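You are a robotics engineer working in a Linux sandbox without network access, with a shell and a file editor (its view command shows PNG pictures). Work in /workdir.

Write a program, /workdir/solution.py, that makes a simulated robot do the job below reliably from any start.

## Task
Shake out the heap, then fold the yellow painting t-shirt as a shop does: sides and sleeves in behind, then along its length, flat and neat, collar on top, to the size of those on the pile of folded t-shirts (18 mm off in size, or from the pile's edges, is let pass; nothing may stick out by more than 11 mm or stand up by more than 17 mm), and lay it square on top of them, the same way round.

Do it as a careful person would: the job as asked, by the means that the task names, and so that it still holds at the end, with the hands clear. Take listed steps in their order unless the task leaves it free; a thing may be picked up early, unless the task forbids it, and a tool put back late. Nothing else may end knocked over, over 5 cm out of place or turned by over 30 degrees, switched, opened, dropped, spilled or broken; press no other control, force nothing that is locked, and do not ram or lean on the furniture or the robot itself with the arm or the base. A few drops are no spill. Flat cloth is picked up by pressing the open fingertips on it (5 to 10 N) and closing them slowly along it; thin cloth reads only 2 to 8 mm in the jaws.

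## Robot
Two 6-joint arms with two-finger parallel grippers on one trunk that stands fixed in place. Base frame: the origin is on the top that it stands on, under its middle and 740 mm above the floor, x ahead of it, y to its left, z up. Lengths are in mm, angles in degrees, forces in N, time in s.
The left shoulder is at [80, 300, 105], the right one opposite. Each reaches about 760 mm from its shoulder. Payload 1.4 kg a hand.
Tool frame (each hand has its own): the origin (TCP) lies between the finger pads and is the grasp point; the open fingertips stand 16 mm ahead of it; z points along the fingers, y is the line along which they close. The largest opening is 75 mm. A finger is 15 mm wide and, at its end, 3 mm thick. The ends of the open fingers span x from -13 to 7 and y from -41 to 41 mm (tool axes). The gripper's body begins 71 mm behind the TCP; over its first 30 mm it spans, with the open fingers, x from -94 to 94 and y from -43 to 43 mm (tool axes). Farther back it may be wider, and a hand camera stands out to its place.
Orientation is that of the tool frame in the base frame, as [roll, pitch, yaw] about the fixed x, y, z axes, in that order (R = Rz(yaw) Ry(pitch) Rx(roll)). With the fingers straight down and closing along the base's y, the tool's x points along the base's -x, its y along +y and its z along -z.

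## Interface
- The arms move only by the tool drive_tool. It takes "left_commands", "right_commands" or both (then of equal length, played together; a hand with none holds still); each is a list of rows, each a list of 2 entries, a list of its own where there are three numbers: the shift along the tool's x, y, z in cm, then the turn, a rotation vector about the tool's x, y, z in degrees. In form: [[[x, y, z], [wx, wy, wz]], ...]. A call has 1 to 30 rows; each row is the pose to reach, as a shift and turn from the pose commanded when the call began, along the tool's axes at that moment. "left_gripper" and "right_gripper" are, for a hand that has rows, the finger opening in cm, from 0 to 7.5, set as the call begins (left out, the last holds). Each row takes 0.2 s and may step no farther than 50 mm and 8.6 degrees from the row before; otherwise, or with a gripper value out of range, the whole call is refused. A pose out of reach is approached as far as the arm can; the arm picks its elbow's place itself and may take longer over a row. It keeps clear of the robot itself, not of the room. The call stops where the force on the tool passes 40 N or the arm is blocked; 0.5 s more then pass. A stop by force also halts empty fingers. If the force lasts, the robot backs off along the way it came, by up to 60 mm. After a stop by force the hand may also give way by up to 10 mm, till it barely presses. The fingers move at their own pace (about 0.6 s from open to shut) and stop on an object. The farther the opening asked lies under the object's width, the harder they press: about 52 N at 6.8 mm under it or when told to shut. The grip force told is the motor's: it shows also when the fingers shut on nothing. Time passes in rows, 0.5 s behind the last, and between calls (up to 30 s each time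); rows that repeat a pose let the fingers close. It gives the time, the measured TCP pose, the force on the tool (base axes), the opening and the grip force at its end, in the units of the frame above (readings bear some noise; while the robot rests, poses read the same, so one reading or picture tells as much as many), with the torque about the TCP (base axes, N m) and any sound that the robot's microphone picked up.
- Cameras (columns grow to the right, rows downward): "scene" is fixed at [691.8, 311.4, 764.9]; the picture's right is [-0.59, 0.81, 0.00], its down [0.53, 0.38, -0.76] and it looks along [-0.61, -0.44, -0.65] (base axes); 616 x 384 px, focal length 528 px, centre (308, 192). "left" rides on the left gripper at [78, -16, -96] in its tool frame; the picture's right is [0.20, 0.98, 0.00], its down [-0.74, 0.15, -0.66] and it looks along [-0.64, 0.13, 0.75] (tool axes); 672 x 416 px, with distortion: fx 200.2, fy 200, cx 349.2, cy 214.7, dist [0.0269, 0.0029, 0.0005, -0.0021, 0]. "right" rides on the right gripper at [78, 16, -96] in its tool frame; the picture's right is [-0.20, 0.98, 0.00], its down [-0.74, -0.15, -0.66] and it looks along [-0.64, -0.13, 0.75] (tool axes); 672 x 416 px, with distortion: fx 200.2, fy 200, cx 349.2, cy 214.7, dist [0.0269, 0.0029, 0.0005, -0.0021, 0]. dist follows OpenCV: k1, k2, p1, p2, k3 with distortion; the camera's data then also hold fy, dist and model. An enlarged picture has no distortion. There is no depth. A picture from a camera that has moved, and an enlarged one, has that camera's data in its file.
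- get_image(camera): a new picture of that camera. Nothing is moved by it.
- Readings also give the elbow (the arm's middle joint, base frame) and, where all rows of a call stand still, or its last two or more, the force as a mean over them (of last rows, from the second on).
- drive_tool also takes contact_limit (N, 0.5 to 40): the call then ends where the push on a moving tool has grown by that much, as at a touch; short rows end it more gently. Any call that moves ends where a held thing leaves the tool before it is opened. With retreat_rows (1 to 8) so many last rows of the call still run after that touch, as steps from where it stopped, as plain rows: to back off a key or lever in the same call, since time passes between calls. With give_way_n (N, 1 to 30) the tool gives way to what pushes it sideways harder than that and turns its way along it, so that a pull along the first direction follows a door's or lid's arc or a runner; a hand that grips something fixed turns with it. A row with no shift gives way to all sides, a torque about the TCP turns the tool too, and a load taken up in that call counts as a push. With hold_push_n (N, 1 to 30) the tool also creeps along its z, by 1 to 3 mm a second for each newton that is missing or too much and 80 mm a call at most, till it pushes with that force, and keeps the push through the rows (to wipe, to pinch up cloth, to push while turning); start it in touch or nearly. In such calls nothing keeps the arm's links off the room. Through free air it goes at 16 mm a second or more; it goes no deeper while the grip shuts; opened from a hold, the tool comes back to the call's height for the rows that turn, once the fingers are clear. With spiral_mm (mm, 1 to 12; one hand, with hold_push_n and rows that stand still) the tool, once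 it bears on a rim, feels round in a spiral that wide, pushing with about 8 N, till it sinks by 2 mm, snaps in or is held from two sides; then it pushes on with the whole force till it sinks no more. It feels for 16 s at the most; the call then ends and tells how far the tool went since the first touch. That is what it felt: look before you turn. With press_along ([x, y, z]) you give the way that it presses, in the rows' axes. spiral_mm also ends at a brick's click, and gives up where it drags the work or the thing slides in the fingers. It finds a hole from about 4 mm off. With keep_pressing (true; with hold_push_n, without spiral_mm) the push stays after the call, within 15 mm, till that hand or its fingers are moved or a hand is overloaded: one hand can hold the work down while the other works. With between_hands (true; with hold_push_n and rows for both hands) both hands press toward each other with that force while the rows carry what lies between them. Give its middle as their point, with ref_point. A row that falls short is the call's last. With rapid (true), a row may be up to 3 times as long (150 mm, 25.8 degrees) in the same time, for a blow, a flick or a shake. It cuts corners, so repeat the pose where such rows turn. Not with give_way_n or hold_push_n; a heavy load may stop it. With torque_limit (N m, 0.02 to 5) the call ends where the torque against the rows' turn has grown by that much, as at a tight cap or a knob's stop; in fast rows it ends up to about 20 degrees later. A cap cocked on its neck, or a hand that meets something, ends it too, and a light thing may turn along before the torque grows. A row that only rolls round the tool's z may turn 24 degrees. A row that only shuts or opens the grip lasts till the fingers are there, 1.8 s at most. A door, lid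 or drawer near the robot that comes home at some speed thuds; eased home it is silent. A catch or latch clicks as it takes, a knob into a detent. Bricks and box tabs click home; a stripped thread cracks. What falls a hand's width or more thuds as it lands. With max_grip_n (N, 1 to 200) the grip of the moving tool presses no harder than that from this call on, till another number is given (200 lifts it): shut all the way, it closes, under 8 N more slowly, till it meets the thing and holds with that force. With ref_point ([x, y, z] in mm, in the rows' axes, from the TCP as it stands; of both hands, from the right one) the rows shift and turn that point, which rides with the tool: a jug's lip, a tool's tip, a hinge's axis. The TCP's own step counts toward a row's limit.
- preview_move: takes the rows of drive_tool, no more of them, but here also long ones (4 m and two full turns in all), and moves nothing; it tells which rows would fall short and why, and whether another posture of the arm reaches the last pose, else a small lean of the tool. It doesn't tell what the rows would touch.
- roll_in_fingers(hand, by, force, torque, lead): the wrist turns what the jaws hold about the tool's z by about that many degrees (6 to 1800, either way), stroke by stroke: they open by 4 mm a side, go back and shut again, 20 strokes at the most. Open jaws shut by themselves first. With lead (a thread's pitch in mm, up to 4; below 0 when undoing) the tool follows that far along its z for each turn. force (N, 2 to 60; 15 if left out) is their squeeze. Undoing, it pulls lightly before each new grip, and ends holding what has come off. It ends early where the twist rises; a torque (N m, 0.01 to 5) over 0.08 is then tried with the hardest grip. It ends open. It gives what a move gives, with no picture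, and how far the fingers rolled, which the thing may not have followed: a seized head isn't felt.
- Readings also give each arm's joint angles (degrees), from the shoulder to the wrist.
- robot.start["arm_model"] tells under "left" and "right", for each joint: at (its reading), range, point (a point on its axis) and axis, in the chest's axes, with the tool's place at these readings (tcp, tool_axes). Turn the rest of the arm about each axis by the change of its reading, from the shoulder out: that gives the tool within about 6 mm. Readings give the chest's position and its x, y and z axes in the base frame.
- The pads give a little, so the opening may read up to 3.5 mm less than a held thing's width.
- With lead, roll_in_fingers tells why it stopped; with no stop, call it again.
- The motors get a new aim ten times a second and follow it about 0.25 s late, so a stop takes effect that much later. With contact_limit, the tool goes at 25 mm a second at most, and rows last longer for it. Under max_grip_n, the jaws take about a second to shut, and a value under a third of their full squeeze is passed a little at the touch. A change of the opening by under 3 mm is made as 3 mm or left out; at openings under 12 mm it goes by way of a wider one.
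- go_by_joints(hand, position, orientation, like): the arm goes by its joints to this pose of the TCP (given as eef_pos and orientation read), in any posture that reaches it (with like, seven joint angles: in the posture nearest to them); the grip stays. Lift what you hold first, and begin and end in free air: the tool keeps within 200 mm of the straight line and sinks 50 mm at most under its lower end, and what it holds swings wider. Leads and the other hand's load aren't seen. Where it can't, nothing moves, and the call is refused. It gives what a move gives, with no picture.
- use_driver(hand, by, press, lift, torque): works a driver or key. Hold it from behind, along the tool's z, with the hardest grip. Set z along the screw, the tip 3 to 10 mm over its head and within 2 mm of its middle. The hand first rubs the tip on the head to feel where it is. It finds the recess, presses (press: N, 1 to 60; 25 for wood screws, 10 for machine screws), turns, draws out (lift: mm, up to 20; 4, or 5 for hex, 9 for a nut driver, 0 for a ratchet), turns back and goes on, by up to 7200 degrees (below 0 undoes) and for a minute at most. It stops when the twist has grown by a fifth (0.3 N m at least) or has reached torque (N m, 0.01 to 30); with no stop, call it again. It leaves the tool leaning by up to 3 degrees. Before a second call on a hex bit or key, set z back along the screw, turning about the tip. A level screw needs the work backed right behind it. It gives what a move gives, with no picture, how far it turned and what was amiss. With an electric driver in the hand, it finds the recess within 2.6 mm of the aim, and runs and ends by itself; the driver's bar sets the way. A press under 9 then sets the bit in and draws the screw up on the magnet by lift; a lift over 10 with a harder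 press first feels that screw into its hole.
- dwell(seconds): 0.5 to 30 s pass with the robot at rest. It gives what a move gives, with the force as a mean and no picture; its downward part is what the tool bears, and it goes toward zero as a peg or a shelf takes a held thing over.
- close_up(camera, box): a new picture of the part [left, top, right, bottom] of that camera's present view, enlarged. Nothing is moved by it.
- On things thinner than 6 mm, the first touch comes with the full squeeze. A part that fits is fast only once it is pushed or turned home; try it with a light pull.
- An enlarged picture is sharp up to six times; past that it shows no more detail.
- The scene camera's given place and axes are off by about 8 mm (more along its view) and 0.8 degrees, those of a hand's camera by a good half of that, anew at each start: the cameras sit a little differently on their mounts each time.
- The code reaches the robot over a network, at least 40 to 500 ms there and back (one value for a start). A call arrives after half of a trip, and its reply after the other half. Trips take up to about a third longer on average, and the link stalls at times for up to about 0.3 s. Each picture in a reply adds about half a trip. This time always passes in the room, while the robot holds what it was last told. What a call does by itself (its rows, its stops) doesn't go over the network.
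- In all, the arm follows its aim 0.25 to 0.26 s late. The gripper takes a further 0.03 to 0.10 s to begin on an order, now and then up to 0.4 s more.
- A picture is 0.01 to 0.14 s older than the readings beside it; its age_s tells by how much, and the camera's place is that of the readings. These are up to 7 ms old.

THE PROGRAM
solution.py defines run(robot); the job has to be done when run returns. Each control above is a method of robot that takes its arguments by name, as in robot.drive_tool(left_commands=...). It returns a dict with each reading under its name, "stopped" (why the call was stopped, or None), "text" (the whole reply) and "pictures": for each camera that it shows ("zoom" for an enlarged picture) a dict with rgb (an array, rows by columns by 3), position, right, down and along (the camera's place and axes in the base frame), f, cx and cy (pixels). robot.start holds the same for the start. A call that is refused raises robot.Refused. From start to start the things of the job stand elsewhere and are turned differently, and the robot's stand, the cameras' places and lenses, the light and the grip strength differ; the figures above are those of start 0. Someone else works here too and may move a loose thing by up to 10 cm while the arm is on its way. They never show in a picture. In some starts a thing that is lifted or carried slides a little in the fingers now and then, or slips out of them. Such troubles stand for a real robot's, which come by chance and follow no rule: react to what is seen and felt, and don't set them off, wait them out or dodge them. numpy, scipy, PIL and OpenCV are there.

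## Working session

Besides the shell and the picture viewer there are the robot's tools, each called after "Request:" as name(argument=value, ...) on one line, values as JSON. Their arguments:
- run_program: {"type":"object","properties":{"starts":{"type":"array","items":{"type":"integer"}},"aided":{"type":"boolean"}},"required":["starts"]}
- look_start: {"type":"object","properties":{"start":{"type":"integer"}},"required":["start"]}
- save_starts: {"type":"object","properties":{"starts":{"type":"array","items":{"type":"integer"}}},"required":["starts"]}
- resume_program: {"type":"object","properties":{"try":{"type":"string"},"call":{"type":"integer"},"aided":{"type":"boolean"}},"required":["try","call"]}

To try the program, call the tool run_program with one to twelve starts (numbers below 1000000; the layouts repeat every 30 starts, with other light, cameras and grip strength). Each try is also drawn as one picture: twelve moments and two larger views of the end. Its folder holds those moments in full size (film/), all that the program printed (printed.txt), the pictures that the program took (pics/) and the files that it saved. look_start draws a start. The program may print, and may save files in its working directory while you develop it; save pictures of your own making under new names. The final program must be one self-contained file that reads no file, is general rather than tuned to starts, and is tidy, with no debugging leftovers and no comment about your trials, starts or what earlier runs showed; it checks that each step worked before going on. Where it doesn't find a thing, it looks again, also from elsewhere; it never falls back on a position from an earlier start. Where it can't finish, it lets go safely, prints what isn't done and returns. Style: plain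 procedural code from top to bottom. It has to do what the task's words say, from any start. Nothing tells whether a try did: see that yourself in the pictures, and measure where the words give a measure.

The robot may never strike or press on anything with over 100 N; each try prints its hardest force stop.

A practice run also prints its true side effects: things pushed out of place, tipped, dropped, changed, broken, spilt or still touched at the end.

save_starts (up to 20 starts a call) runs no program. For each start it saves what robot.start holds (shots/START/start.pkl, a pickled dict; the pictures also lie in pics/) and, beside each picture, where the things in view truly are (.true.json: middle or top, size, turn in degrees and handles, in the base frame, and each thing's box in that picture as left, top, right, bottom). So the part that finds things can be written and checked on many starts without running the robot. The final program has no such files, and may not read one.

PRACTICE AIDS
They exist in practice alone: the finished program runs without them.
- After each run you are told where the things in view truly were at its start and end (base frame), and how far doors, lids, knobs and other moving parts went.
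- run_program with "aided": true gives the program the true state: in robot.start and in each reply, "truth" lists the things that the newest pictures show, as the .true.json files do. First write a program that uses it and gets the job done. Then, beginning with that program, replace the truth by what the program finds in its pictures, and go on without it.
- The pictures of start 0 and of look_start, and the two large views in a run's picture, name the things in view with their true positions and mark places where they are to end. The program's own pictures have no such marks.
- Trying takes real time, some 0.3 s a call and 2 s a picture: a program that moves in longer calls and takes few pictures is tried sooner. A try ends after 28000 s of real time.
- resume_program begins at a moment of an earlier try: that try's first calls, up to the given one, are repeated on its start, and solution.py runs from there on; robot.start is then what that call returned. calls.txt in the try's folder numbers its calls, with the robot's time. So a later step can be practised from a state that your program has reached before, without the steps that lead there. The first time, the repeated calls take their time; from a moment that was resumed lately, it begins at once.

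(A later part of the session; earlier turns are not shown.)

```bash
cd /workdir; ls; wc -l tools/lib*.py tools/dev.py solution.py; cat tools/lib1.py
```

```text
mk.sh
pics
runs
shots
solution.py
start0
tools
view
   123 tools/lib0.py
   260 tools/lib1.py
   230 tools/lib2.py
   309 tools/lib3.py
    80 tools/lib4.py
   112 tools/lib5.py
   160 tools/lib6.py
   557 tools/lib7.py
   105 tools/dev.py
  1813 solution.py
  3749 total
import numpy as np
import cv2
from scipy.ndimage import gaussian_filter1d, maximum_filter1d
from scipy.spatial.transform import Rotation as Rot

HANDS = ("left", "right")
JOINTS = [0, 1, 3, 4, 5, 6]
TIP = 16
PILE_TOP = 41
TIME_LIMIT = 3000
S = {}


def time_used():
    if S["last"]["clock"] > 680: return 1  #dev
    return S["last"]["clock"] / TIME_LIMIT


def unit(v):
    return np.asarray(v, float) / max(np.linalg.norm(v), 1e-9)


def heading(v):
    return np.degrees(np.arctan2(v[1], v[0]))


def way(angle):
    return np.array([np.cos(np.radians(angle)), np.sin(np.radians(angle))])


def turn(axis, angle):
    k = np.array([[0, -axis[2], axis[1]], [axis[2], 0, -axis[0]], [-axis[1], axis[0], 0]])
    return np.eye(3) + np.sin(angle) * k + (1 - np.cos(angle)) * k @ k


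def rotvec(R):
    return Rot.from_matrix(R).as_rotvec()


def fk(h, q):
    m = S["arm"][h]
    R, t, axes, points = np.eye(3), np.zeros(3), [], []
    for k in range(6):
        axes.append(R @ m["axis"][k])
        points.append(R @ m["point"][k] + t)
        Q = turn(m["axis"][k], np.radians(q[k] - m["at"][k]))
        t = t + R @ (m["point"][k] - Q @ m["point"][k])
        R = R @ Q
    return R @ m["tcp"] + t, R @ m["tool"], np.array(axes), np.array(points)


def link_angles(m, p, R):
    """Closed-form angles of the six links for tool poses (any leading shape), and how far the arm is stretched."""
    wrist = p + R @ m["wrist"] - m["point"][0] * [1, 1, 0]
    az = np.arctan2(wrist[..., 1], wrist[..., 0])
    out = np.stack([np.cos(az), np.sin(az), 0 * az], -1)
    side = np.cross([0, 0, 1], out)
    hinge = np.cross(R[..., 2], side)
    hinge = hinge / np.maximum(np.linalg.norm(hinge, axis=-1, keepdims=True), 1e-9)
    link = np.cross(side, hinge)
    fore, upper, short = m["lengths"]
    r = np.sum((wrist - short * link) * out, -1) - m["shoulder"]
    z = (wrist - short * link)[..., 2] - m["point"][1][2]
    d = np.hypot(r, z)
    a2 = np.arctan2(r, z) - np.arccos(np.clip((upper ** 2 + d * d - fore ** 2) / (2 * upper * d), -1, 1))
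    a3 = np.arccos(np.clip((d * d - upper ** 2 - fore ** 2) / (2 * upper * fore), -1, 1))
    a4 = np.pi / 2 - np.arctan2(link[..., 2], np.sum(link * out, -1)) - a2 - a3
    a5 = np.arcsin(np.sum(R[..., 2] * side, -1))
    a6 = np.arctan2(np.sum(hinge * R[..., 1], -1), -np.sum(hinge * R[..., 0], -1))
    return np.degrees(np.stack([az, a2, a3, a4, a5, a6], -1)), d / (upper + fore)


def ik(h, p, R):
    """Joint angles for tool poses, and their least margin to the joints' limits in degrees."""
    m = S["arm"][h]
    angles, stretch = link_angles(m, p, R)
    q = m["at"] + m["sign"] * ((angles - m["angles"] + 180) % 360 - 180)
    margin = np.minimum(q - m["range"][:, 0], m["range"][:, 1] - q).min(-1)
    return q, np.minimum(margin, (0.999 - stretch) * 400)


def base_az(h, p):
    return heading(p[:2] - S["arm"][h]["point"][0][:2])


def base_distance(h, p):
    return np.linalg.norm(p[:2] - S["arm"][h]["point"][0][:2])


def ori(yaw, tilt=0, roll=0):
    """Fingers down, leaning by tilt toward yaw; with no roll the jaws close across that direction."""
    return Rot.from_euler("ZYZ", [yaw, 180 - tilt, roll], degrees=True).as_matrix()


def within_reach(h, p, R, margin=5):
    """The orientation nearest to R, leaned outward from the shoulder, that the arm can take at p."""
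    az = np.radians(base_az(h, p))
    leans = Rot.from_rotvec(np.radians(np.arange(0, 131))[:, None] * [np.sin(az), -np.cos(az), 0]).as_matrix() @ R
    margins = ik(h, p, leans)[1]
    return leans[np.argmax(margins >= min(margin, margins.max()))]


def pose(h):
    r = S["last"]
    return np.array(r[h + "_eef_pos"], float), Rot.from_euler("xyz", r[h + "_orientation"], degrees=True).as_matrix()


def joints(h):
    return np.array(S["last"][h + "_joint angles"], float)[JOINTS]


def drive(paths, grip=None, **options):
    """Plays the lists of poses, hand -> poses; tells whether they ran to their end."""
    tag = options.pop("tag", "")  #dev
    n = max(len(v) for v in paths.values())
    paths = {h: list(v) + [v[-1]] * (n - len(v)) for h, v in paths.items()}
    for first in range(0, n, 30):
        args = {}
        for h, poses in paths.items():
            p0, R0 = S["cmd"][h]
            args[h + "_commands"] = [[(R0.T @ (p - p0) / 10).tolist(), np.degrees(rotvec(R0.T @ R)).tolist()] for p, R in poses[first:first + 30]]
            if grip is not None:
                args[h + "_gripper"] = grip / 10
        S["last"] = S["robot"].drive_tool(**args, **options)
        for h, poses in paths.items():
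            S["cmd"][h] = poses[first:first + 30][-1]
        show(tag)  #dev
        cut_short = S["last"]["stopped"] or "out of reach" in S["last"]["text"]
        if cut_short:
            settle(paths)
            return False
    return True


def settle(hands):
    for h in hands:
        S["cmd"][h] = pose(h)


def follow(curves, step=40, swing=7.5, hold=0, samples=40, **options):
    """Moves the hands together along curves s -> pose, in the fewest rows that keep to step and swing."""
    grid = np.linspace(0, 1, samples + 1)
    dense = {h: [c(s) for s in grid] for h, c in curves.items()}
    cost = np.full(samples, 1e-6)
    for poses in dense.values():
        p, R = np.array([a[0] for a in poses]), Rot.from_matrix([a[1] for a in poses])
        cost = np.maximum.reduce([cost, np.linalg.norm(np.diff(p, axis=0), axis=1) / step, np.degrees((R[:-1].inv() * R[1:]).magnitude()) / swing])
    total = np.r_[0, np.cumsum(cost)]
    n = int(np.ceil(total[-1]))
    at = np.interp(np.minimum(np.arange(1, n + 1 + hold), n) * total[-1] / n, total, np.arange(samples + 1))
    first = np.minimum(at.astype(int), samples - 1)
    return drive({h: [between(d[i], d[i + 1], a - i) for i, a in zip(first, at)] for h, d in dense.items()}, **options)


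def between(a, b, s):
    return a[0] + s * (b[0] - a[0]), a[1] @ Rot.from_rotvec(s * rotvec(a[1].T @ b[1])).as_matrix()


def aim(h, p, R):
    """The pose to command so that the fingertips are truly at p, turned as near to R as the arm allows."""
    p = np.asarray(p, float)
    error = tool_error(h, ik(h, p - TIP * R[:, 2], within_reach(h, p - TIP * R[:, 2], R))[0])
    p = p - TIP * (error @ within_reach(h, p - TIP * R[:, 2], error.T @ R))[:, 2]
    return p, within_reach(h, p, error.T @ R)


def fingertips(h):
    p, R = pose(h)
    return p + TIP * (tool_error(h, joints(h)) @ R)[:, 2]


def hull_spheres(h, q):
    p, R, _, points = fk(h, q)
    hand = np.array([[0, 0, 0, 22], [0, 0, -45, 35], [50, 0, -90, 46], [0, 0, -95, 46], [-50, 0, -90, 46], [-44, 0, -150, 48], [85, 0, -100, 35]], float)
    links = [np.r_[a + s * (b - a), 48] for a, b in ((points[1], points[2]), (points[2], points[3])) for s in (0.25, 0.5, 0.75, 1)]
    return np.vstack([np.c_[p + hand[:, :3] @ R.T, hand[:, 3]], links, np.r_[p + R @ S["arm"][h]["wrist"], 50], np.r_[points[4], 43]])


def clearance(q):
    a, b = (hull_spheres(h, q[h]) for h in HANDS)
    return (np.linalg.norm(a[:, None, :3] - b[:, :3], axis=2) - a[:, None, 3] - b[:, 3]).min()


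def move(*stations, **options):
    """Straight pieces through stations, each a dict hand -> (place of the fingertips, orientation)."""
    def curve(h):
        poses = [S["cmd"][h]] + [aim(h, *station[h]) for station in stations]

        def at(s):
            i = min(int(s * len(stations)), len(stations) - 1)
            p, R = between(poses[i], poses[i + 1], s * len(stations) - i)
            return p, within_reach(h, p, R, 3) if s > 0 else R
        return at
    return follow({h: curve(h) for h in stations[0]}, samples=8 * len(stations), **options)


def step_through(*stations, **options):
    """Like move, but with a row of its own for each station, so that close stations are taken slowly."""
    paths = {h: [S["cmd"][h]] for h in stations[0]}
    for station in stations:
        goals = {h: aim(h, *goal) for h, goal in station.items()}
        n = int(1 + max(max(np.linalg.norm(p - paths[h][-1][0]) / 48, np.linalg.norm(rotvec(R.T @ paths[h][-1][1])) / 0.145)
                        for h, (p, R) in goals.items()))
        for h, goal in goals.items():
            paths[h] += [between(paths[h][-1], goal, (k + 1) / n) for k in range(n)]
    return drive({h: path[1:] for h, path in paths.items()}, **options)


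def joint_line(h, q1):
    start, q0 = S["cmd"][h], joints(h)
    p0, R0 = fk(h, q0)[:2]
    dp, w = start[0] - p0, rotvec(R0.T @ start[1])

    def curve(s):
        p, R = fk(h, q0 + s * (np.asarray(q1) - q0))[:2]
        return p + (1 - s) * dp, R @ Rot.from_rotvec((1 - s) * w).as_matrix()
    return curve


def resync(hands):
    """In free air a hand rests near its command; a wide gap means that the command was lost track of."""
    settle([h for h in hands if np.linalg.norm(S["cmd"][h][0] - pose(h)[0]) > 7 or np.linalg.norm(rotvec(S["cmd"][h][1].T @ pose(h)[1])) > 0.035])


def make_up_for_drift(hands):
    """The soft joints leave a hand some millimetres beside its command; the commands that follow allow for that."""
    for h in hands:
        S["cmd"][h] = (S["cmd"][h][0] + [0.7, 0.7, 0] * (pose(h)[0] - S["cmd"][h][0]), S["cmd"][h][1])


def swing_to(goals, step=70, swing=16, **options):
    resync(goals)
    curves = {h: joint_line(h, ik(h, *aim(h, *g))[0] if len(g) == 2 else g) for h, g in goals.items()}
    return follow(curves, step=step, swing=swing, rapid=True, **options)


def still(hands, n=1, **options):
    return drive({h: [S["cmd"][h]] * n for h in hands}, **options)


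def begin(robot):
    S.update(robot=robot, last=robot.start, arm={}, held={}, misses=0, polished=0, disagreement=([], []))
    dev_begin(robot)  #dev
    chest = np.array([0, 0, round(robot.start["chest position"][2])])
    for h in HANDS:
        m = robot.start["arm_model"][h]
        axis = np.array(m["axis"], float)[JOINTS]
        S["arm"][h] = dict(at=np.array(m["at"], float)[JOINTS], range=np.array(m["range"], float)[JOINTS],
                           axis=axis / np.linalg.norm(axis, axis=1)[:, None], point=np.array(m["point"], float)[JOINTS] + chest,
                           tcp=np.array(m["tcp"], float) + chest, tool=Rot.from_matrix(np.array(m["tool_axes"]).T).as_matrix())
        m = S["arm"][h]
        point, axis = m["point"], m["axis"]
        wrist = point[5] + axis[5] * ((point[4] - point[5]) @ axis[5])
        m["wrist"] = m["tool"].T @ (wrist - m["tcp"])
        m["shoulder"] = np.linalg.norm((point[1] - point[0])[:2])
        m["lengths"] = np.linalg.norm([point[3] - point[2], point[2] - point[1], wrist - point[3]], axis=1)
        m["angles"] = link_angles(m, m["tcp"], m["tool"])[0]
        m["sign"] = np.sign([axis[0][2], 1, 1, 1, axis[4] @ np.cross(m["tool"][:, 2], axis[1]), axis[5] @ m["tool"][:, 2]])
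    S["cmd"] = {h: pose(h) for h in HANDS}
    S["offsets"] = {h: np.zeros(6) for h in HANDS}
```

```bash
cd /workdir; cat tools/lib2.py; cat /tmp/pl2.py; cat /tmp/pl4.py
```

```text
# ---------------------------------------------------------------- cameras

FINGERS = {"left": [(283, 172), (295, 172), (298, 300), (300, 325), (385, 325), (394, 190), (414, 190), (520, 340), (520, 416), (135, 416), (135, 300)],
           "right": [(280, 196), (298, 196), (312, 315), (395, 315), (392, 176), (408, 176), (528, 290), (528, 416), (174, 416), (174, 345)]}
OVERVIEW = {"left": np.array([-1., -8, 66, 81, 47, 99]), "right": np.array([0., -5, 67, 83, 51, 95])}
CLOSE = {"left": np.array([6., -7, 82, 82, 60, 98]), "right": np.array([-12., -12, 88, 82, 54, 89])}
LEFTWARD = dict(OVERVIEW, left=np.array([-76., -11, 87, 82, 65, 104]))
SPREAD = np.radians([1.0, 3, 3, 3.5, 0.4, 0.4])
X0, Y0, CELL, SHAPE = 680, 660, 2.0, (370, 570)


def pixel_rays(pic, uv):
    K = np.array([[pic["f"], 0, pic["cx"]], [0, pic.get("fy", pic["f"]), pic["cy"]], [0, 0, 1]])
    xy = cv2.undistortPoints(np.asarray(uv, float).reshape(-1, 1, 2) + 0.5, K, np.asarray(pic.get("dist", np.zeros(5)), float)).reshape(-1, 2)
    d = np.c_[xy, np.ones(len(xy))] @ pic["axes"].T
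    return d / np.linalg.norm(d, axis=1)[:, None]


def project(pic, points):
    d = (points - pic["position"]) @ pic["axes"]
    z = np.maximum(d[..., 2], 1e-3)
    x, y = np.clip(d[..., 0] / z, -9, 9), np.clip(d[..., 1] / z, -9, 9)
    k = pic.get("dist", np.zeros(5))
    r2 = x * x + y * y
    g = 1 + k[0] * r2 + k[1] * r2 * r2
    u = pic["cx"] - 0.5 + pic["f"] * (x * g + 2 * k[2] * x * y + k[3] * (r2 + 2 * x * x))
    v = pic["cy"] - 0.5 + pic.get("fy", pic["f"]) * (y * g + k[2] * (r2 + 2 * y * y) + 2 * k[3] * x * y)
    return u.astype(np.float32), v.astype(np.float32)


def finger_mask(h):
    return cv2.dilate(cv2.fillPoly(np.zeros((416, 672), np.uint8), [np.array(FINGERS[h])], 1), disc(4)) > 0


def edge_planes(pic):
    grey = cv2.cvtColor(pic["rgb"], cv2.COLOR_RGB2GRAY)
    found = cv2.createLineSegmentDetector(cv2.LSD_REFINE_STD, 0.8, 0.8, 1.2).detect((255 * (grey / 255) ** 0.6).astype(np.uint8))[0]
    ends = np.zeros((0, 4)) if found is None else found.reshape(-1, 4)
    rgb = pic["rgb"].astype(float)
    skip = cv2.dilate((pic["blocked"] | is_yellow(rgb) | is_red(rgb)).astype(np.uint8), np.ones((9, 9), np.uint8))
    u, v = np.clip((ends[:, :2] + ends[:, 2:]) / 2, 0, [grey.shape[1] - 1, grey.shape[0] - 1]).astype(int).T
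    ends = ends[(np.linalg.norm(ends[:, :2] - ends[:, 2:], axis=1) > 18) & (skip[v, u] == 0)]
    if not len(ends):
        return np.zeros((0, 3)), np.zeros(0)
    normals = np.cross(pixel_rays(pic, ends[:, :2]), pixel_rays(pic, ends[:, 2:]))
    size = np.linalg.norm(normals, axis=1)
    return normals / size[:, None], size


def error_axes(h, q):
    p, R, axes, points = fk(h, q)
    sag = axes[1] * np.radians(0.003) * (np.linalg.norm((p - points[0])[:2]) - 400)
    return np.c_[axes[0], axes[1], axes[4], R[:, 2], R[:, 0], R[:, 1]], sag


def square_up(views, x, spread, rounds=12):
    for k in range(rounds):
        H, g, score = np.diag(spread ** -2.0), -x / spread ** 2, 0
        for normals, size, basis, fixed in views:
            m = normals @ Rot.from_rotvec(basis @ x + fixed).as_matrix().T
            nearest = np.abs(m).argmin(1)
            r = m[np.arange(len(m)), nearest]
            sigma = (0.002 + 0.0012 / size) * (1 + 3 * 0.6 ** k)
            w = 1 / sigma ** 2 / (1 + (r / sigma / 2) ** 2) ** 2
            J = np.cross(m, np.eye(3)[nearest]) @ basis
            H, g = H + J.T @ (J * w[:, None]), g - J.T @ (w * r)
            score += np.sum(np.minimum(size, 0.5) * np.exp(-(r / 0.012) ** 2))
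        x = x + np.linalg.solve(H, g)
    return x, score - 0.03 * np.sum((x / spread) ** 2)


def calibrate(h):
    views = S["edges"][h]
    grid = np.radians(np.arange(-9, 9.1, 1.0))
    tries = np.zeros((len(grid) ** 3, 6))
    tries[:, 1:4] = np.stack(np.meshgrid(grid, grid, grid), -1).reshape(-1, 3)
    score = 0
    for normals, size, basis, fixed in views:
        R = Rot.from_rotvec(tries @ basis.T + fixed).as_matrix()
        r = np.abs(R @ normals.T).min(1)
        score = score + np.exp(-(r / 0.018) ** 2) @ np.minimum(size, 0.5)
    S["offsets"][h] = max((square_up(views, tries[i], SPREAD) for i in np.argsort(-score)[:8]), key=lambda t: t[1])[0]


def tool_error(h, q):
    basis, sag = error_axes(h, q)
    return Rot.from_rotvec(basis[:, :4] @ S["offsets"][h][:4] + sag).as_matrix()


def prepare(cam, pic):
    pic = dict(pic, cam=cam, position=np.array(pic["position"], float))
    pic["axes"] = Rot.from_matrix(np.array([pic["right"], pic["down"], pic["along"]]).T).as_matrix()
    pic["blocked"] = finger_mask(cam) if cam in HANDS and "dist" in pic else np.zeros(pic["rgb"].shape[:2], bool)
    return pic


def note_edges(h, pic=None):
    pic = prepare(h, pic or S["robot"].get_image(camera=h)["pictures"][h])
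    S["edges"][h].append(edge_planes(pic) + error_axes(h, joints(h)))
    return pic


def correct(h, pic, refine=True):
    basis, sag = error_axes(h, joints(h))
    w = basis @ S["offsets"][h] + sag
    if refine:
        w = w + square_up([edge_planes(pic) + (np.eye(3), w)], np.zeros(3), np.radians([0.3] * 3), 6)[0]
    R, tcp = Rot.from_rotvec(w).as_matrix(), pose(h)[0]
    return dict(pic, axes=R @ pic["axes"], position=tcp + R @ (pic["position"] - tcp))


def photo(h):
    r = S["robot"].get_image(camera=h)
    if r.get("truth"): S["last"]["truth"] = r["truth"]  #dev
    return correct(h, prepare(h, r["pictures"][h]))


def is_yellow(rgb):
    r, g, b = np.moveaxis(rgb + 3.0, -1, 0)
    return (b < 0.52 * g) & (g > 0.6 * r) & (g < 0.98 * r) & (g > 25)


def is_red(rgb):
    r, g, b = np.moveaxis(rgb + 3.0, -1, 0)
    return (g < 0.58 * r) & (b < 0.58 * r) & (b > 0.55 * g) & (r > 60)


def cells(z=0):
    x, y = np.meshgrid(X0 - CELL * np.arange(SHAPE[0]), Y0 - CELL * np.arange(SHAPE[1]), indexing="ij")
    return np.stack([x, y, np.full(SHAPE, float(z))], -1)


def to_cell(p):
    p = np.asarray(p, float)
    return np.stack([(Y0 - p[..., 1]) / CELL, (X0 - p[..., 0]) / CELL], -1)


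def from_cell(c):
    c = np.asarray(c, float)
    return np.stack([X0 - CELL * c[..., 1], Y0 - CELL * c[..., 0]], -1)


def plan_view(pic, z=3):
    u, v = project(pic, cells(z))
    free = (~pic["blocked"]).astype(np.uint8)
    free[:4], free[-2:], free[:, :2], free[:, -2:] = 0, 0, 0, 0
    return cv2.remap(pic["rgb"], u, v, cv2.INTER_LINEAR), cv2.remap(free, u, v, cv2.INTER_NEAREST) > 0


def merge(pics, z=3):
    """Plan picture and the shirt's outline: what every camera that sees a spot takes for the shirt."""
    yes, no, colour, weight = np.zeros(SHAPE, bool), np.zeros(SHAPE, bool), 0, 0
    for pic in pics:
        rgb, free = plan_view(pic, z)
        own = fill(is_yellow(rgb.astype(float)) & free)
        yes, no = yes | own, no | (free & ~own)
        colour, weight = colour + rgb * free[..., None].astype(float), weight + free[..., None]
    mask = cv2.morphologyEx((yes & ~no).astype(np.uint8), cv2.MORPH_CLOSE, disc(4))
    return (colour / np.maximum(weight, 1)).astype(np.uint8), fill(mask)


def disc(r):
    return cv2.getStructuringElement(cv2.MORPH_ELLIPSE, (2 * r + 1, 2 * r + 1))


def fill(mask):
    """The largest blob, with its holes filled."""
    outlines = cv2.findContours(mask.astype(np.uint8), cv2.RETR_EXTERNAL, cv2.CHAIN_APPROX_NONE)[0]
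    return cv2.drawContours(np.zeros(mask.shape, np.uint8), sorted(outlines, key=cv2.contourArea)[-1:], -1, 1, -1) > 0


def outline(mask):
    return from_cell(max(cv2.findContours(mask.astype(np.uint8), cv2.RETR_EXTERNAL, cv2.CHAIN_APPROX_NONE)[0], key=len)[:, 0])


def compare_cameras(pics, z):
    """Notes by how much the two hand cameras disagree, along x and along y, about the edges of a spread-out shirt."""
    views = [plan_view(pic, z) for pic in pics]
    left, right = (fill(is_yellow(rgb.astype(float)) & free) for rgb, free in views)
    if area(left & right) < 85000:
        return
    in_both = cv2.erode(np.uint8(views[0][1] & views[1][1]), disc(10)) > 0
    gap = CELL * (cv2.distanceTransform(np.uint8(~right), cv2.DIST_L2, 5) - cv2.distanceTransform(np.uint8(right), cv2.DIST_L2, 5))
    edge = even(outline(left), 3)
    at = tuple(np.int32(np.round(to_cell(edge))).T[::-1])
    facing = np.array([way(heading(step) - 90) for step in np.roll(edge, -3, 0) - np.roll(edge, 3, 0)])
    for k in (0, 1):
        low, high = (gap[at][in_both[at] & (edge[:, 0] < 545) & (s * facing[:, k] > 0.93)] for s in (-1, 1))
        if min(len(low), len(high)) > 20:
            S["disagreement"][k].append((np.median(low) - np.median(high)) / 2)


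def look(poses=OVERVIEW, z=3):
    """Takes both hands up and clear, and gives the plan picture at height z with the shirt's outline."""
    for attempt in range(4):
        arrived = swing_to(poses, grip=75, hold=1, tag="look")
        if arrived and all(np.abs(joints(h) - poses[h]).max() < 4 for h in HANDS):
            break
        if not arrived:
            for h in HANDS:
                p, R = fk(h, [0, 10, 65, 70, 90, 0])[:2]
                angles = Rot.from_matrix(R).as_euler("xyz", degrees=True)
                S["last"] = S["robot"].go_by_joints(hand=h, position=p.tolist(), orientation=angles.tolist())
                show("home")  #dev
            settle(HANDS)
    pics = [photo(h) for h in HANDS]
    if poses is OVERVIEW:
        compare_cameras(pics, max(z, 7))
    shift = np.array([np.median(values[-5:] or [0]) / 2 for values in S["disagreement"]] + [0])
    pics = [dict(pic, position=pic["position"] + s * shift) for pic, s in zip(pics, (1, -1))]
    log("REG", 2 * shift[:2].round(1), [np.round(v[-3:]).tolist() for v in S["disagreement"]])  #dev
    dev_look(pics, z)  #dev
    return merge(pics, z)


def set_up_cameras():
    S["edges"] = {h: [] for h in HANDS}
    for h in HANDS:
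        note_edges(h, S["robot"].start["pictures"][h])
    pic, (p, R) = prepare("left", S["robot"].start["pictures"]["left"]), pose("left")
    S["mount"] = dict(pic, position=R.T @ (pic["position"] - p), axes=R.T @ pic["axes"])
    for q in [{h: np.array([0., 0, 65, 70, 90, roll]) for h in HANDS} for roll in (-80, 0)] + [OVERVIEW]:
        swing_to(q, hold=1, tag="calib")
        for h in HANDS:
            note_edges(h)
    for h in HANDS:
        calibrate(h)
        log("offsets", h, np.degrees(S["offsets"][h]).round(1))  #dev
import sys,glob,cv2,numpy as np,pickle,re
sys.path.insert(0,'/workdir/tools');import fake
M=fake.load()
def plate_corner(pic,s,R=45):
    x,y=np.meshgrid(np.arange(-R-30,R+11.),np.arange(-R-10,R+46.),indexing='ij')
    u,v=M.project(pic,np.dstack([95+x,s*(200+y),0*x+3]))
    im=np.log(cv2.remap(pic['rgb'],u,v,cv2.INTER_LINEAR).max(-1)+np.float32(10))
    ok=cv2.remap(np.uint8(~pic['blocked']),u,v,cv2.INTER_NEAREST).astype(np.float32)
    ok=cv2.erode(ok,np.ones((5,5),np.uint8))
    def mean(x0,x1,y0,y1):
        k=np.zeros((41,56),np.float32);k[x0+30:x1+30,y0+10:y1+10]=1
        n=cv2.matchTemplate(ok,k,cv2.TM_CCORR)
        return np.where(n>0.25*k.sum(),cv2.matchTemplate(im*ok,k,cv2.TM_CCORR)/np.maximum(n,1),np.nan)
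    front=mean(1,6,6,45)-mean(-4,1,6,45);inner=mean(-30,-5,-5,0)-mean(-30,-5,0,5)
    sc=np.nan_to_num(np.minimum(front,inner)+front+inner,nan=-9)
    i,j=np.unravel_index(sc.argmax(),sc.shape)
    return np.array([i-R+.5,s*(j-R-.5)]),min(front[i,j],inner[i,j])
if __name__=='__main__':
  out=[]
  for d in sorted(glob.glob('/workdir/runs/03[0-4]_start*')):
    try: log=open(d+'/log.txt').read()
    except Exception: continue
    off=[np.array(t.strip('[] ').split(),float) for t in re.findall(r'offsets \w+ (.*)',log)]
    if len(off)!=2: continue
    for f in sorted(glob.glob(d+'/[0-9][0-9]_*.pkl')):
        name=f.split('/')[-1][3:-4]
        if name not in('heap','one','corners','in','top','side','body','sleeve','sides','length'): continue
        pics,truth,held=pickle.load(open(f,'rb'))
        for k,p in enumerate(pics):
            r=[plate_corner(p,s) for s in (1,-1)]
            out.append(dict(d=d[-12:],name=name,k=k,off=off[k],pos=p['position'],axes=p['axes'],e=np.array([a[0] for a in r]),q=np.array([a[1] for a in r]),f=f))
  pickle.dump(out,open('/tmp/plates.pkl','wb'));print(len(out))
import pickle,numpy as np,re,glob
np.set_printoptions(linewidth=200,precision=2,suppress=True)
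o=pickle.load(open('/tmp/plates.pkl','rb'))
rows={}
for d in sorted({a['d'] for a in o}):
    row={}
    for k in (0,1):
        r=[a for a in o if a['d']==d and a['k']==k and a['name'] not in('sides','length') and np.all(a['q']>.3) and a['pos'][2]>480]
        if not r: break
        e=np.mean([a['e'] for a in r],0);pos=np.mean([a['pos'] for a in r],0)
        true=np.array([[95,200],[95,-200.]]);seen=true+e
        sc=(seen[0,1]-seen[1,1])/400
        truepos=np.r_[true.mean(0)-(seen.mean(0)-pos[:2])/sc,3+(pos[2]-3)/sc]
        row[k]=dict(err=truepos-pos,yaw=np.degrees((e[0,0]-e[1,0])/400),off=r[0]['off'],pos=pos)
    else:
        log=open('/workdir/runs/'+d.strip('/')+'/log.txt').read()
        m=re.findall(r'^PILE \[(.*?)\] (\S+) \[(.*?)\] true \(\[(.*?)\], (.*?)\)',log,re.M)
        if m:
            a=m[min(1,len(m)-1)];row['pile']=np.r_[np.array(a[0].split(),float)-np.array(a[3].split(','),float)[:2],np.array(a[2].split(),float).mean()]
        f=re.findall(r"^floor \{'left': (?:np.float64\()?([-\d.]+)\)?, 'right': (?:np.float64\()?([-\d.]+)",log,re.M)
        if f: row['floor']=np.array(f[-1],float)
        rows[d]=row
pickle.dump(rows,open('/tmp/plrows.pkl','wb'))
for d,r in rows.items(): print(d,r[0]['err'].round(),r[1]['err'].round(),'yaw',np.round([r[0]['yaw'],r[1]['yaw']],1),r[0]['off'][:4],r[1]['off'][:4],'pile',r.get('pile'),'floor',r.get('floor'))
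for k in (0,1):
    E=np.array([r[k]['err'] for r in rows.values()]);X=np.array([np.r_[r[k]['off'][:4],1] for r in rows.values()])
    c=np.linalg.lstsq(X,E,rcond=None)[0];print(k,'mean',E.mean(0),'sd',E.std(0),'resid',(E-X@c).std(0));print(c.T)
    for r,e in zip(rows.values(),E-X@c): r[k]['res']=e
A=np.array([np.r_[r[0]['err'],r[1]['err'],r['pile'],r['floor']] for r in rows.values() if 'pile' in r and 'floor' in r]);print(len(A),A.std(0));print(np.corrcoef(A.T))
A=np.array([np.r_[r[0]['res'],r[1]['res']] for r in rows.values()]);print(np.corrcoef(A.T))
```

```bash
cd /workdir; cat tools/lib3.py; cat tools/lib4.py
```

```text
# ---------------------------------------------------------------- handling the cloth

def camera_clear(h, p, yaw):
    """The turn nearest to yaw at which the hand's camera stays off the arm's own shoulder."""
    az, r = base_az(h, p), base_distance(h, p)
    least = np.degrees(np.arccos(np.clip((r * r + 78 ** 2 - 106 ** 2) / (2 * 78 * r), -1, 1)))
    return az + np.copysign(np.clip(abs(yaw - az), least, 104), yaw - az)


def hand_yaw(h, p, jaw, later=0):
    """Of the two turns of the hand that close the jaws along jaw, the one that leaves the wrist most room."""
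    az = base_az(h, p) - later / 2
    return az + (jaw - 90 - az + 90) % 180 - 90


def upright(h, p, yaw):
    return ori(camera_clear(h, p, yaw))


def jaws_along(h, p, jaw):
    return upright(h, p, hand_yaw(h, p, jaw))


def leaning(yaw, lean):
    """The hand turned by yaw, its fingers pointing down and, by as many degrees as lean is long, along lean."""
    return Rot.from_rotvec([lean[1], -lean[0], 0], degrees=True).as_matrix() @ ori(yaw)


def apart(places, yaws):
    """Both hands upright at their places, or leaning apart as far as the arms need to keep clear of each other."""
    line = unit((places["left"] - places["right"])[:2])
    for lean in np.arange(0, 33, 4)[:, None] * line:
        station = {h: (places[h], leaning(camera_clear(h, places[h][:2] + 1.9 * s * lean, yaws[h]), -s * lean)) for h, s in zip(HANDS, (1, -1))}
        if clearance({h: ik(h, *aim(h, *station[h]))[0] for h in HANDS}) > 68:
            break
    return station


def easy_lean(h, p, yaw, lean):
    """As much of the lean as the arm can give at p without strain."""
    for share in (1, 0.8, 0.6, 0.4, 0.2):
        R = leaning(yaw, share * lean)
        q, margin = ik(h, p - TIP * R[:, 2], within_reach(h, p - TIP * R[:, 2], R))
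        if margin > 4 and q[1] > -55 and abs(q[0]) < 95 and q[2] < 160:
            return R
    return ori(yaw)


def holds(h):
    return 0.9 < S["last"][h + "_opening"] < 30


def beside_pile(p):
    """How far a place lies outside the pile's outline."""
    return np.max(np.abs(in_frame(p, S["pile"])) - S["pile"][2])


def support(p):
    """The height of what lies under that place: the pile or the table."""
    return PILE_TOP * (beside_pile(p) < 15)


def press_on(targets, z, width):
    """Comes down from above and presses the open fingertips on the cloth; targets are hand -> (place, orientation)."""
    def at(height):
        return {h: (np.r_[p, support(p) + z + height], R) for h, (p, R) in targets.items()}
    if not swing_to(at(75), grip=width, hold=1, tag="over"):
        return False
    make_up_for_drift(targets)
    step_through(at(32), at(12), at(5), at(-1), tag="press")
    return True


def pinch(targets, z=0, width=36):
    """Pinches the cloth and tells which hands hold it."""
    if not press_on(targets, z, width):
        return []
    still(targets, 1, grip=0, max_grip_n=45, tag="shut")
    return [h for h in targets if holds(h)]


def true_turn(h):
    return tool_error(h, joints(h)) @ S["cmd"][h][1]


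def lift_off(hands):
    move({h: (fingertips(h) + [0, 0, 70], true_turn(h)) for h in hands}, step=45, tag="off")


def let_go(hands, width=36):
    still(hands, 1, grip=width, tag="open")
    lift_off(hands)


def stand_aside(h):
    q = np.array([-25., 0, 65, 70, 90, 0])
    if np.abs(joints(h) - q).max() > 5:
        swing_to({h: q}, grip=75, tag="aside")


def other(h):
    return HANDS[h == "left"]


def slide(h, p, shift):
    """Presses one hand on the cloth and slides it along."""
    R = jaws_along(h, p + shift, 0)
    if press_on({h: (p, R)}, 3, 24):
        z = support(p) + 2
        move({h: (np.r_[p + shift, z], R)}, step=20, hold=1, tag="slide")
        step_through({h: (np.r_[p + shift, z + 15], R)}, {h: (np.r_[p + shift, z + 78], R)}, tag="off")


def shake(hands, stroke):
    def curve(h, p0, R0):
        def at(s):
            p = p0 + np.array(stroke) * np.sin(2 * np.pi * s) ** 2
            return p, within_reach(h, p, R0, 3)
        return at
    follow({h: curve(h, *S["cmd"][h]) for h in hands}, step=np.linalg.norm(stroke) / 1.95, swing=22, rapid=True, tag="shake")


def lag():
    """How far the taut cloth keeps the hands from going apart as told."""
    return sum(s * (S["cmd"][h][0] - pose(h)[0])[1] for h, s in zip(HANDS, (1, -1)))


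def swivel_of(grips):
    return (90 - heading(grips["left"][0] - grips["right"][0]) + 180) % 360 - 180


def spread_out(grips, hem_chance, by="corners"):
    """Lifts the shirt by two places, draws it taut, shakes it and drags it out on the table; tells how it was laid.

    Held by the hem it is laid "in", toward the robot, else "out", away from it. Held by its top it is laid
    gently, so that the hem doesn't roll under."""
    swivel, turns, near = swivel_of(grips), hand_turns(grips), nearer_hand(grips)
    if abs(swivel) > 60:
        swing_to({near: (np.r_[grips[near][0], 75], turns[near])}, grip=36, tag="first")
    got = pinch({h: (grips[h][0], turns[h]) for h in HANDS})
    half, y, lay = np.linalg.norm(grips["left"][0] - grips["right"][0]) / 2 - 10, -25, "out"
    first_yaws = {h: heading([turns[h][1, 1], -turns[h][0, 1]]) for h in HANDS}
    yaws = {h: np.clip(first_yaws[h] + swivel, *limits) for h, limits in zip(HANDS, ((-90, 45), (-45, 90)))}

    def nearest(z):
        return max(115, 301 - 1.2 * half, 60 + np.sqrt(max((140 + z / 6) ** 2 - (300 - abs(y) - half) ** 2, 0)))

    def pair(x, z):
        return apart({h: np.array([max(x, nearest(z)), y + s * half, z]) for h, s in zip(HANDS, (1, -1))}, yaws)

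    def swivelling(share):
        middle = (1 - share) * (grips["left"][0] + grips["right"][0]) / 2 + share * np.array([340, y])
        return apart({h: np.r_[middle + s * half * way(90 - (1 - share) * swivel), 60 + 140 * share] for h, s in zip(HANDS, (1, -1))},
                     {h: first_yaws[h] + share * (yaws[h] - first_yaws[h]) for h in HANDS})

    def both():
        return all(holds(h) for h in HANDS)
    if got:
        move({h: (np.r_[grips[h][0], 60 + support(grips[h][0])], true_turn(h)) for h in HANDS}, step=45, tag="lift")
    if not both() and S["misses"] < 2:
        S["misses"] += 1
        if got:
            move({h: (np.r_[grips[h][0], 14 + support(grips[h][0])], true_turn(h)) for h in HANDS}, step=45, tag="back")
        let_go(HANDS)
        return "missed"
    S["misses"] = min(S["misses"], 1) * 0.7
    if both():
        move(swivelling(0.3), swivelling(0.65), pair(340, 200), pair(380, 380), step=48, swing=8.2, tag="up")
    while both() and lag() < 12 and half < 250:
        half = min(half + (20 if hem_chance > 0.3 and half < 180 else 28), 265)
        move(pair(380, 380), hold=1, tag="stretch")
    if both():
        half -= max(lag() - 8, 0) / 2
        lay = "in" if half < 200 and hem_chance > (0.15 if 145 < half < 182 else 0.5) else "out"
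        if lay == "in":
            y = np.clip(S["pile_edge"] - 270, -70, -15)
        else:
            y = max(min(0, min(S["pile_edge"] - 45, 105 if by == "side" else 999) - half), half - 360)
        log("half", round(half), lay, round(y))  #dev
        move(pair(380, 505 if lay == "in" or half < 140 else 440), step=48, swing=8.2, tag="high")
        shake(HANDS, (-110, 0, -20))
    if lay == "in":
        x = nearest(8)
        path = [(570, 490), (570, 330), (440, 150), (x + 130, 85), (x + 35, 50)]
        ending = [(x + 52, 10), (x + 52, 8), (x + 25, 8), (x, 8)]
    else:
        drop = np.interp(half, [120, 160], [500, 375])
        x = max(nearest(drop), 220)
        gently = [(x, max(drop, 430))] + [(x + s * (500 - x), t * drop) for s, t in ((0, 1), (0.45, 0.72), (0.8, 0.36))]
        path = (gently if by == "top" else [(220, 420), (220, 330), (350, 150)]) + [(485, 22)]
        ending = [(502, 8)]
    if both():
        move(*[pair(*station) for station in path], step=48, swing=8.2, tag="lay")
    if both():
        half -= max(lag() - 6, 0) / 2
        step_through(*[pair(*station) for station in ending], tag="down")
    got = [h for h in HANDS if holds(h)]
    if len(got) == 1:
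        hang_out(got[0])
        return "one"
    S["held"] = {h: fingertips(h)[:2] for h in got}
    let_go(HANDS)
    return lay if got else "dropped"


def hang_out(h):
    """Lifts the shirt by one place, shakes it and drags it out across the table."""
    side = 1 if h == "left" else -1
    stand_aside(other(h))

    def at(y, z, yaw):
        return {h: (np.array([320, y, z]), ori(-side * yaw))}
    move(at(-60, 300, 50), at(-60 - 130 * side, 510, 50), step=48, swing=8.2, tag="up")
    shake([h], (0, 110 * side, -20))
    end = min(-60 + 220 * side, S["pile_edge"] - 70)
    move(at(-60 - 150 * side, 400, 50), at(-60 + 10 * side, 150, 40), at(end, 10, 20), step=48, swing=8.2, tag="lay")
    S["held"] = {h: np.array([320, end])}
    let_go([h])


def grip_at(mask, p, inset, across=True):
    """Where and how to pinch the shirt at the part of its outline nearest to p: (place, direction of the jaws)."""
    points, edge = mask_points(mask), outline(mask)
    p = edge[np.argmin(np.linalg.norm(edge - p, axis=1))]
    near = points[np.linalg.norm(points - p, axis=1) < 50]
    d = unit(near.mean(0) - p)
    narrow = len(near) * CELL ** 2 < 1500
    return p + (inset + 5 * narrow) * d, heading(d) + 90 * (narrow or not across)


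def can_pinch(h, p, R):
    """The joint angles for a pinch at p, or None where the hand can't pinch there."""
    tcp, R = aim(h, np.r_[p, 0], R)
    q, margin = ik(h, tcp, R)
    return q if margin >= 3 and R[2, 2] < -0.81 and 100 < p[0] < 535 and base_distance(h, p) > 128 and abs(beside_pile(p)) > 28 else None


def nearer_hand(grips):
    return min(HANDS, key=lambda h: base_distance(h, grips[h][0]))


def hand_turns(grips):
    """How to turn the hands so that both reach their grips and keep clear of each other; None where they can't.

    They lean apart where they need the room. Where the grips lie one behind the other, the nearer hand goes first."""
    swivel, near = swivel_of(grips), nearer_hand(grips)
    far, line = other(near), unit(grips["left"][0] - grips["right"][0])

    def tilted(h, jaw, lean):
        yaw = hand_yaw(h, grips[h][0], jaw, swivel)
        tilt = lean @ way(yaw)
        return ori(camera_clear(h, grips[h][0] - 1.7 * tilt * way(yaw), yaw), tilt)
    choices = [{h: tilted(h, grips[h][1], -s * lean * line) for h, s in zip(HANDS, (1, -1))} for lean in (0, 7, 15)]
    if abs(swivel) > 40:
        away = unit(way(base_az(near, grips[near][0])) + unit(grips[far][0] - grips[near][0]))
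        choices.append({near: tilted(near, heading(away) + 90, 30 * away), far: choices[0][far]})
    shares = [(0.6, 0), (1, 0), (1, 0.5), (1, 0.75), (1, 0.9), (1, 1)] if abs(swivel) > 60 else [(s, s) for s in (0.5, 0.75, 0.9, 1)]
    for turns in choices:
        q = {h: can_pinch(h, grips[h][0], turns[h]) for h in HANDS}
        if abs(swivel) < 115 and all(v is not None for v in q.values()) and all(
                clearance({h: OVERVIEW[h] + s * (q[h] - OVERVIEW[h]) for h, s in zip((near, far), pair)}) > 62 for pair in shares[::-1]):
            return turns
    return None


def two_grips(mask, left, right, shift=0):
    """Grips near two places of the outline that the hands can take together once the shirt has been shifted."""
    for inset in (20 + 7 * S["misses"], 37):
        for across in ((True, True), (True, False), (False, True), (False, False)):
            grips = {}
            for h, corner, a in zip(HANDS, (left, right), across):
                p, jaw = grip_at(mask, corner, inset, a)
                grips[h] = (p + shift, jaw if base_distance(h, p + shift) < 510 else base_az(h, p + shift) + 90)
            if hand_turns(grips):
                return grips
    return None


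def seen_from_edge(mask, left, right):
    """The frame of the line between two corners, its second axis pointing into the shirt, and the outline in that frame."""
    middle, across = (left + right) / 2, unit(left - right)
    inward = way(heading(across) + 90)
    inward *= np.sign((mask_points(mask).mean(0) - middle) @ inward)
    return (middle, across, inward), in_frame(even(outline(mask), 2), (middle, np.array([across, inward])))


def like_hem(mask, a, b):
    """Tells whether the outline between two corners is straight, square at its ends and as wide as the hem."""
    u, v = seen_from_edge(mask, a, b)[1]
    edge = np.array([v[np.abs(u - at) < 4].min(initial=999) for at in np.linspace(-140, 140, 9)])
    sides = np.array([[side_at(u, v, s, at, 4) for s in (1, -1)] for at in (30, 50, 70)])
    return max(np.ptp(edge), abs(edge.mean()), np.ptp(sides, axis=0).max()) < 16.5 and np.all(np.abs(sides.sum(1) - 335) < 31)


def hem_grips(mask, left, right):
    """Shallow grips across a straight edge between two corners, so that no flap is left to roll under."""
    (middle, across, inward), (u, v) = seen_from_edge(mask, left, right)
    sides = [(s * u > 110) & (s * u < 215) & (v > 15) & (v < 45) for s in (1, -1)]
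    if not all(side.any() for side in sides):
        return None
    at = np.linspace(np.median(u[sides[0]]) - 20, np.median(u[sides[1]]) + 20, 9)
    edge = np.array([v[np.abs(u - a) < 4].min(initial=999) for a in at])
    if np.ptp(edge) > 28 or abs(edge.mean()) > 30 or not 255 < np.ptp(at) < 335:
        return None
    bite = 9 + 7 * S["misses"]
    grips = {h: (middle + at[k] * across + (edge[k] + bite) * inward, heading(inward)) for h, k in zip(HANDS, (0, -1))}
    return grips if hand_turns(grips) and all(base_distance(h, p) < 540 for h, (p, jaw) in grips.items()) else None


# ---------------------------------------------------------------- reading the shirt's outline

def even(edge, step=4.0):
    """The outline in even steps, anticlockwise as seen from above."""
    if np.sum(edge[:, 0] * np.roll(edge[:, 1], -1) - edge[:, 1] * np.roll(edge[:, 0], -1)) < 0:
        edge = edge[::-1]
    edge = gaussian_filter1d(edge, 1.5, axis=0, mode="wrap")
    loop = np.vstack([edge, edge[:1]])
    s = np.r_[0, np.cumsum(np.linalg.norm(np.diff(loop, axis=0), axis=1))]
    at = np.arange(0, s[-1] - step / 2, step)
    return np.c_[np.interp(at, s, loop[:, 0]), np.interp(at, s, loop[:, 1])]


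def corner_indices(edge, span=9, least=32):
    before, after = edge - np.roll(edge, span, 0), np.roll(edge, -span, 0) - edge
    bend = (heading(after.T) - heading(before.T) + 180) % 360 - 180
    return np.flatnonzero((bend > least) & (bend >= maximum_filter1d(bend, 13, mode="wrap")))


def mask_points(mask):
    return from_cell(np.argwhere(mask)[:, ::-1])


def area(mask):
    return mask.sum() * CELL ** 2


def in_frame(points, frame):
    """Places as (across, along) from a frame's origin; a frame begins with its origin and its two axes."""
    return np.moveaxis((points[..., :2] - frame[0]) @ frame[1].T, -1, 0)


def axes_along(angle):
    return np.array([way(angle + 90), way(angle)])


def paint_area(rgb, mask):
    """How much of the blue and green paint on the shirt's front is in view, in square millimetres."""
    inner = cv2.erode(mask.astype(np.uint8), disc(8)) > 0
    r, g, b = np.moveaxis(rgb + 3.0, -1, 0)
    return np.sum(inner & (g / r > np.median((g / r)[mask]) + 0.16)) * CELL ** 2


def shirt_frame(mask, a, b):
    """The middle of the hem, the axes across and along the body, and the body's half width."""
    edge, origin = even(outline(mask)), (a + b) / 2
    axes = np.array([way(heading(a - b)), way(heading(b - a) + 90)])
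    for _ in range(3):
        u, v = axes @ (edge - origin).T
        sides = [(s * u > 60) & (v > 45) & (v < 230) for s in (1, -1)]
        if min(side.sum() for side in sides) < 15:
            return None
        lines = np.array([np.polyfit(v[side], u[side], 1) for side in sides])
        slope, offset = lines.mean(0)
        origin = origin + offset * axes[0] + np.median(v[(np.abs(u - offset) < 80) & (v < 120)]) * axes[1]
        axes = axes_along(heading(axes[1] + slope * axes[0]))
    return origin, axes, np.polyval(lines[0] - lines[1], 140) / 2


def fit_box(mask):
    """The middle of a roughly square-cornered outline, its axes across and along, and its half sizes."""
    edge = even(outline(mask), 2)
    centre, _, angle = cv2.minAreaRect(edge.astype(np.float32))
    centre, angle = np.array(centre), (angle + 45) % 90 - 45
    for _ in range(3):
        axes = axes_along(angle)
        u, v = in_frame(edge, (centre, axes))
        between_ends = np.abs(v) < 0.35 * np.ptp(v)
        (slope, left), (other_slope, right) = (np.polyfit(v[k], u[k], 1) for k in (between_ends & (s * u > 0.25 * np.ptp(u)) for s in (1, -1)))
        near, far = np.percentile(v[np.abs(u) < 0.35 * np.ptp(u)], [10, 85])
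        centre = centre + np.array([left + right, near + far]) / 2 @ axes
        angle += np.degrees(slope + other_slope) / 2
    return centre, axes_along(angle), np.array([left - right, far - near]) / 2 + CELL / 2


def side_at(u, v, side, at, reach=6):
    """How far out the outline lies on one side (1 left, -1 right) about that place along the shirt."""
    return (side * u[np.abs(v - at) < reach]).max(initial=0)
```

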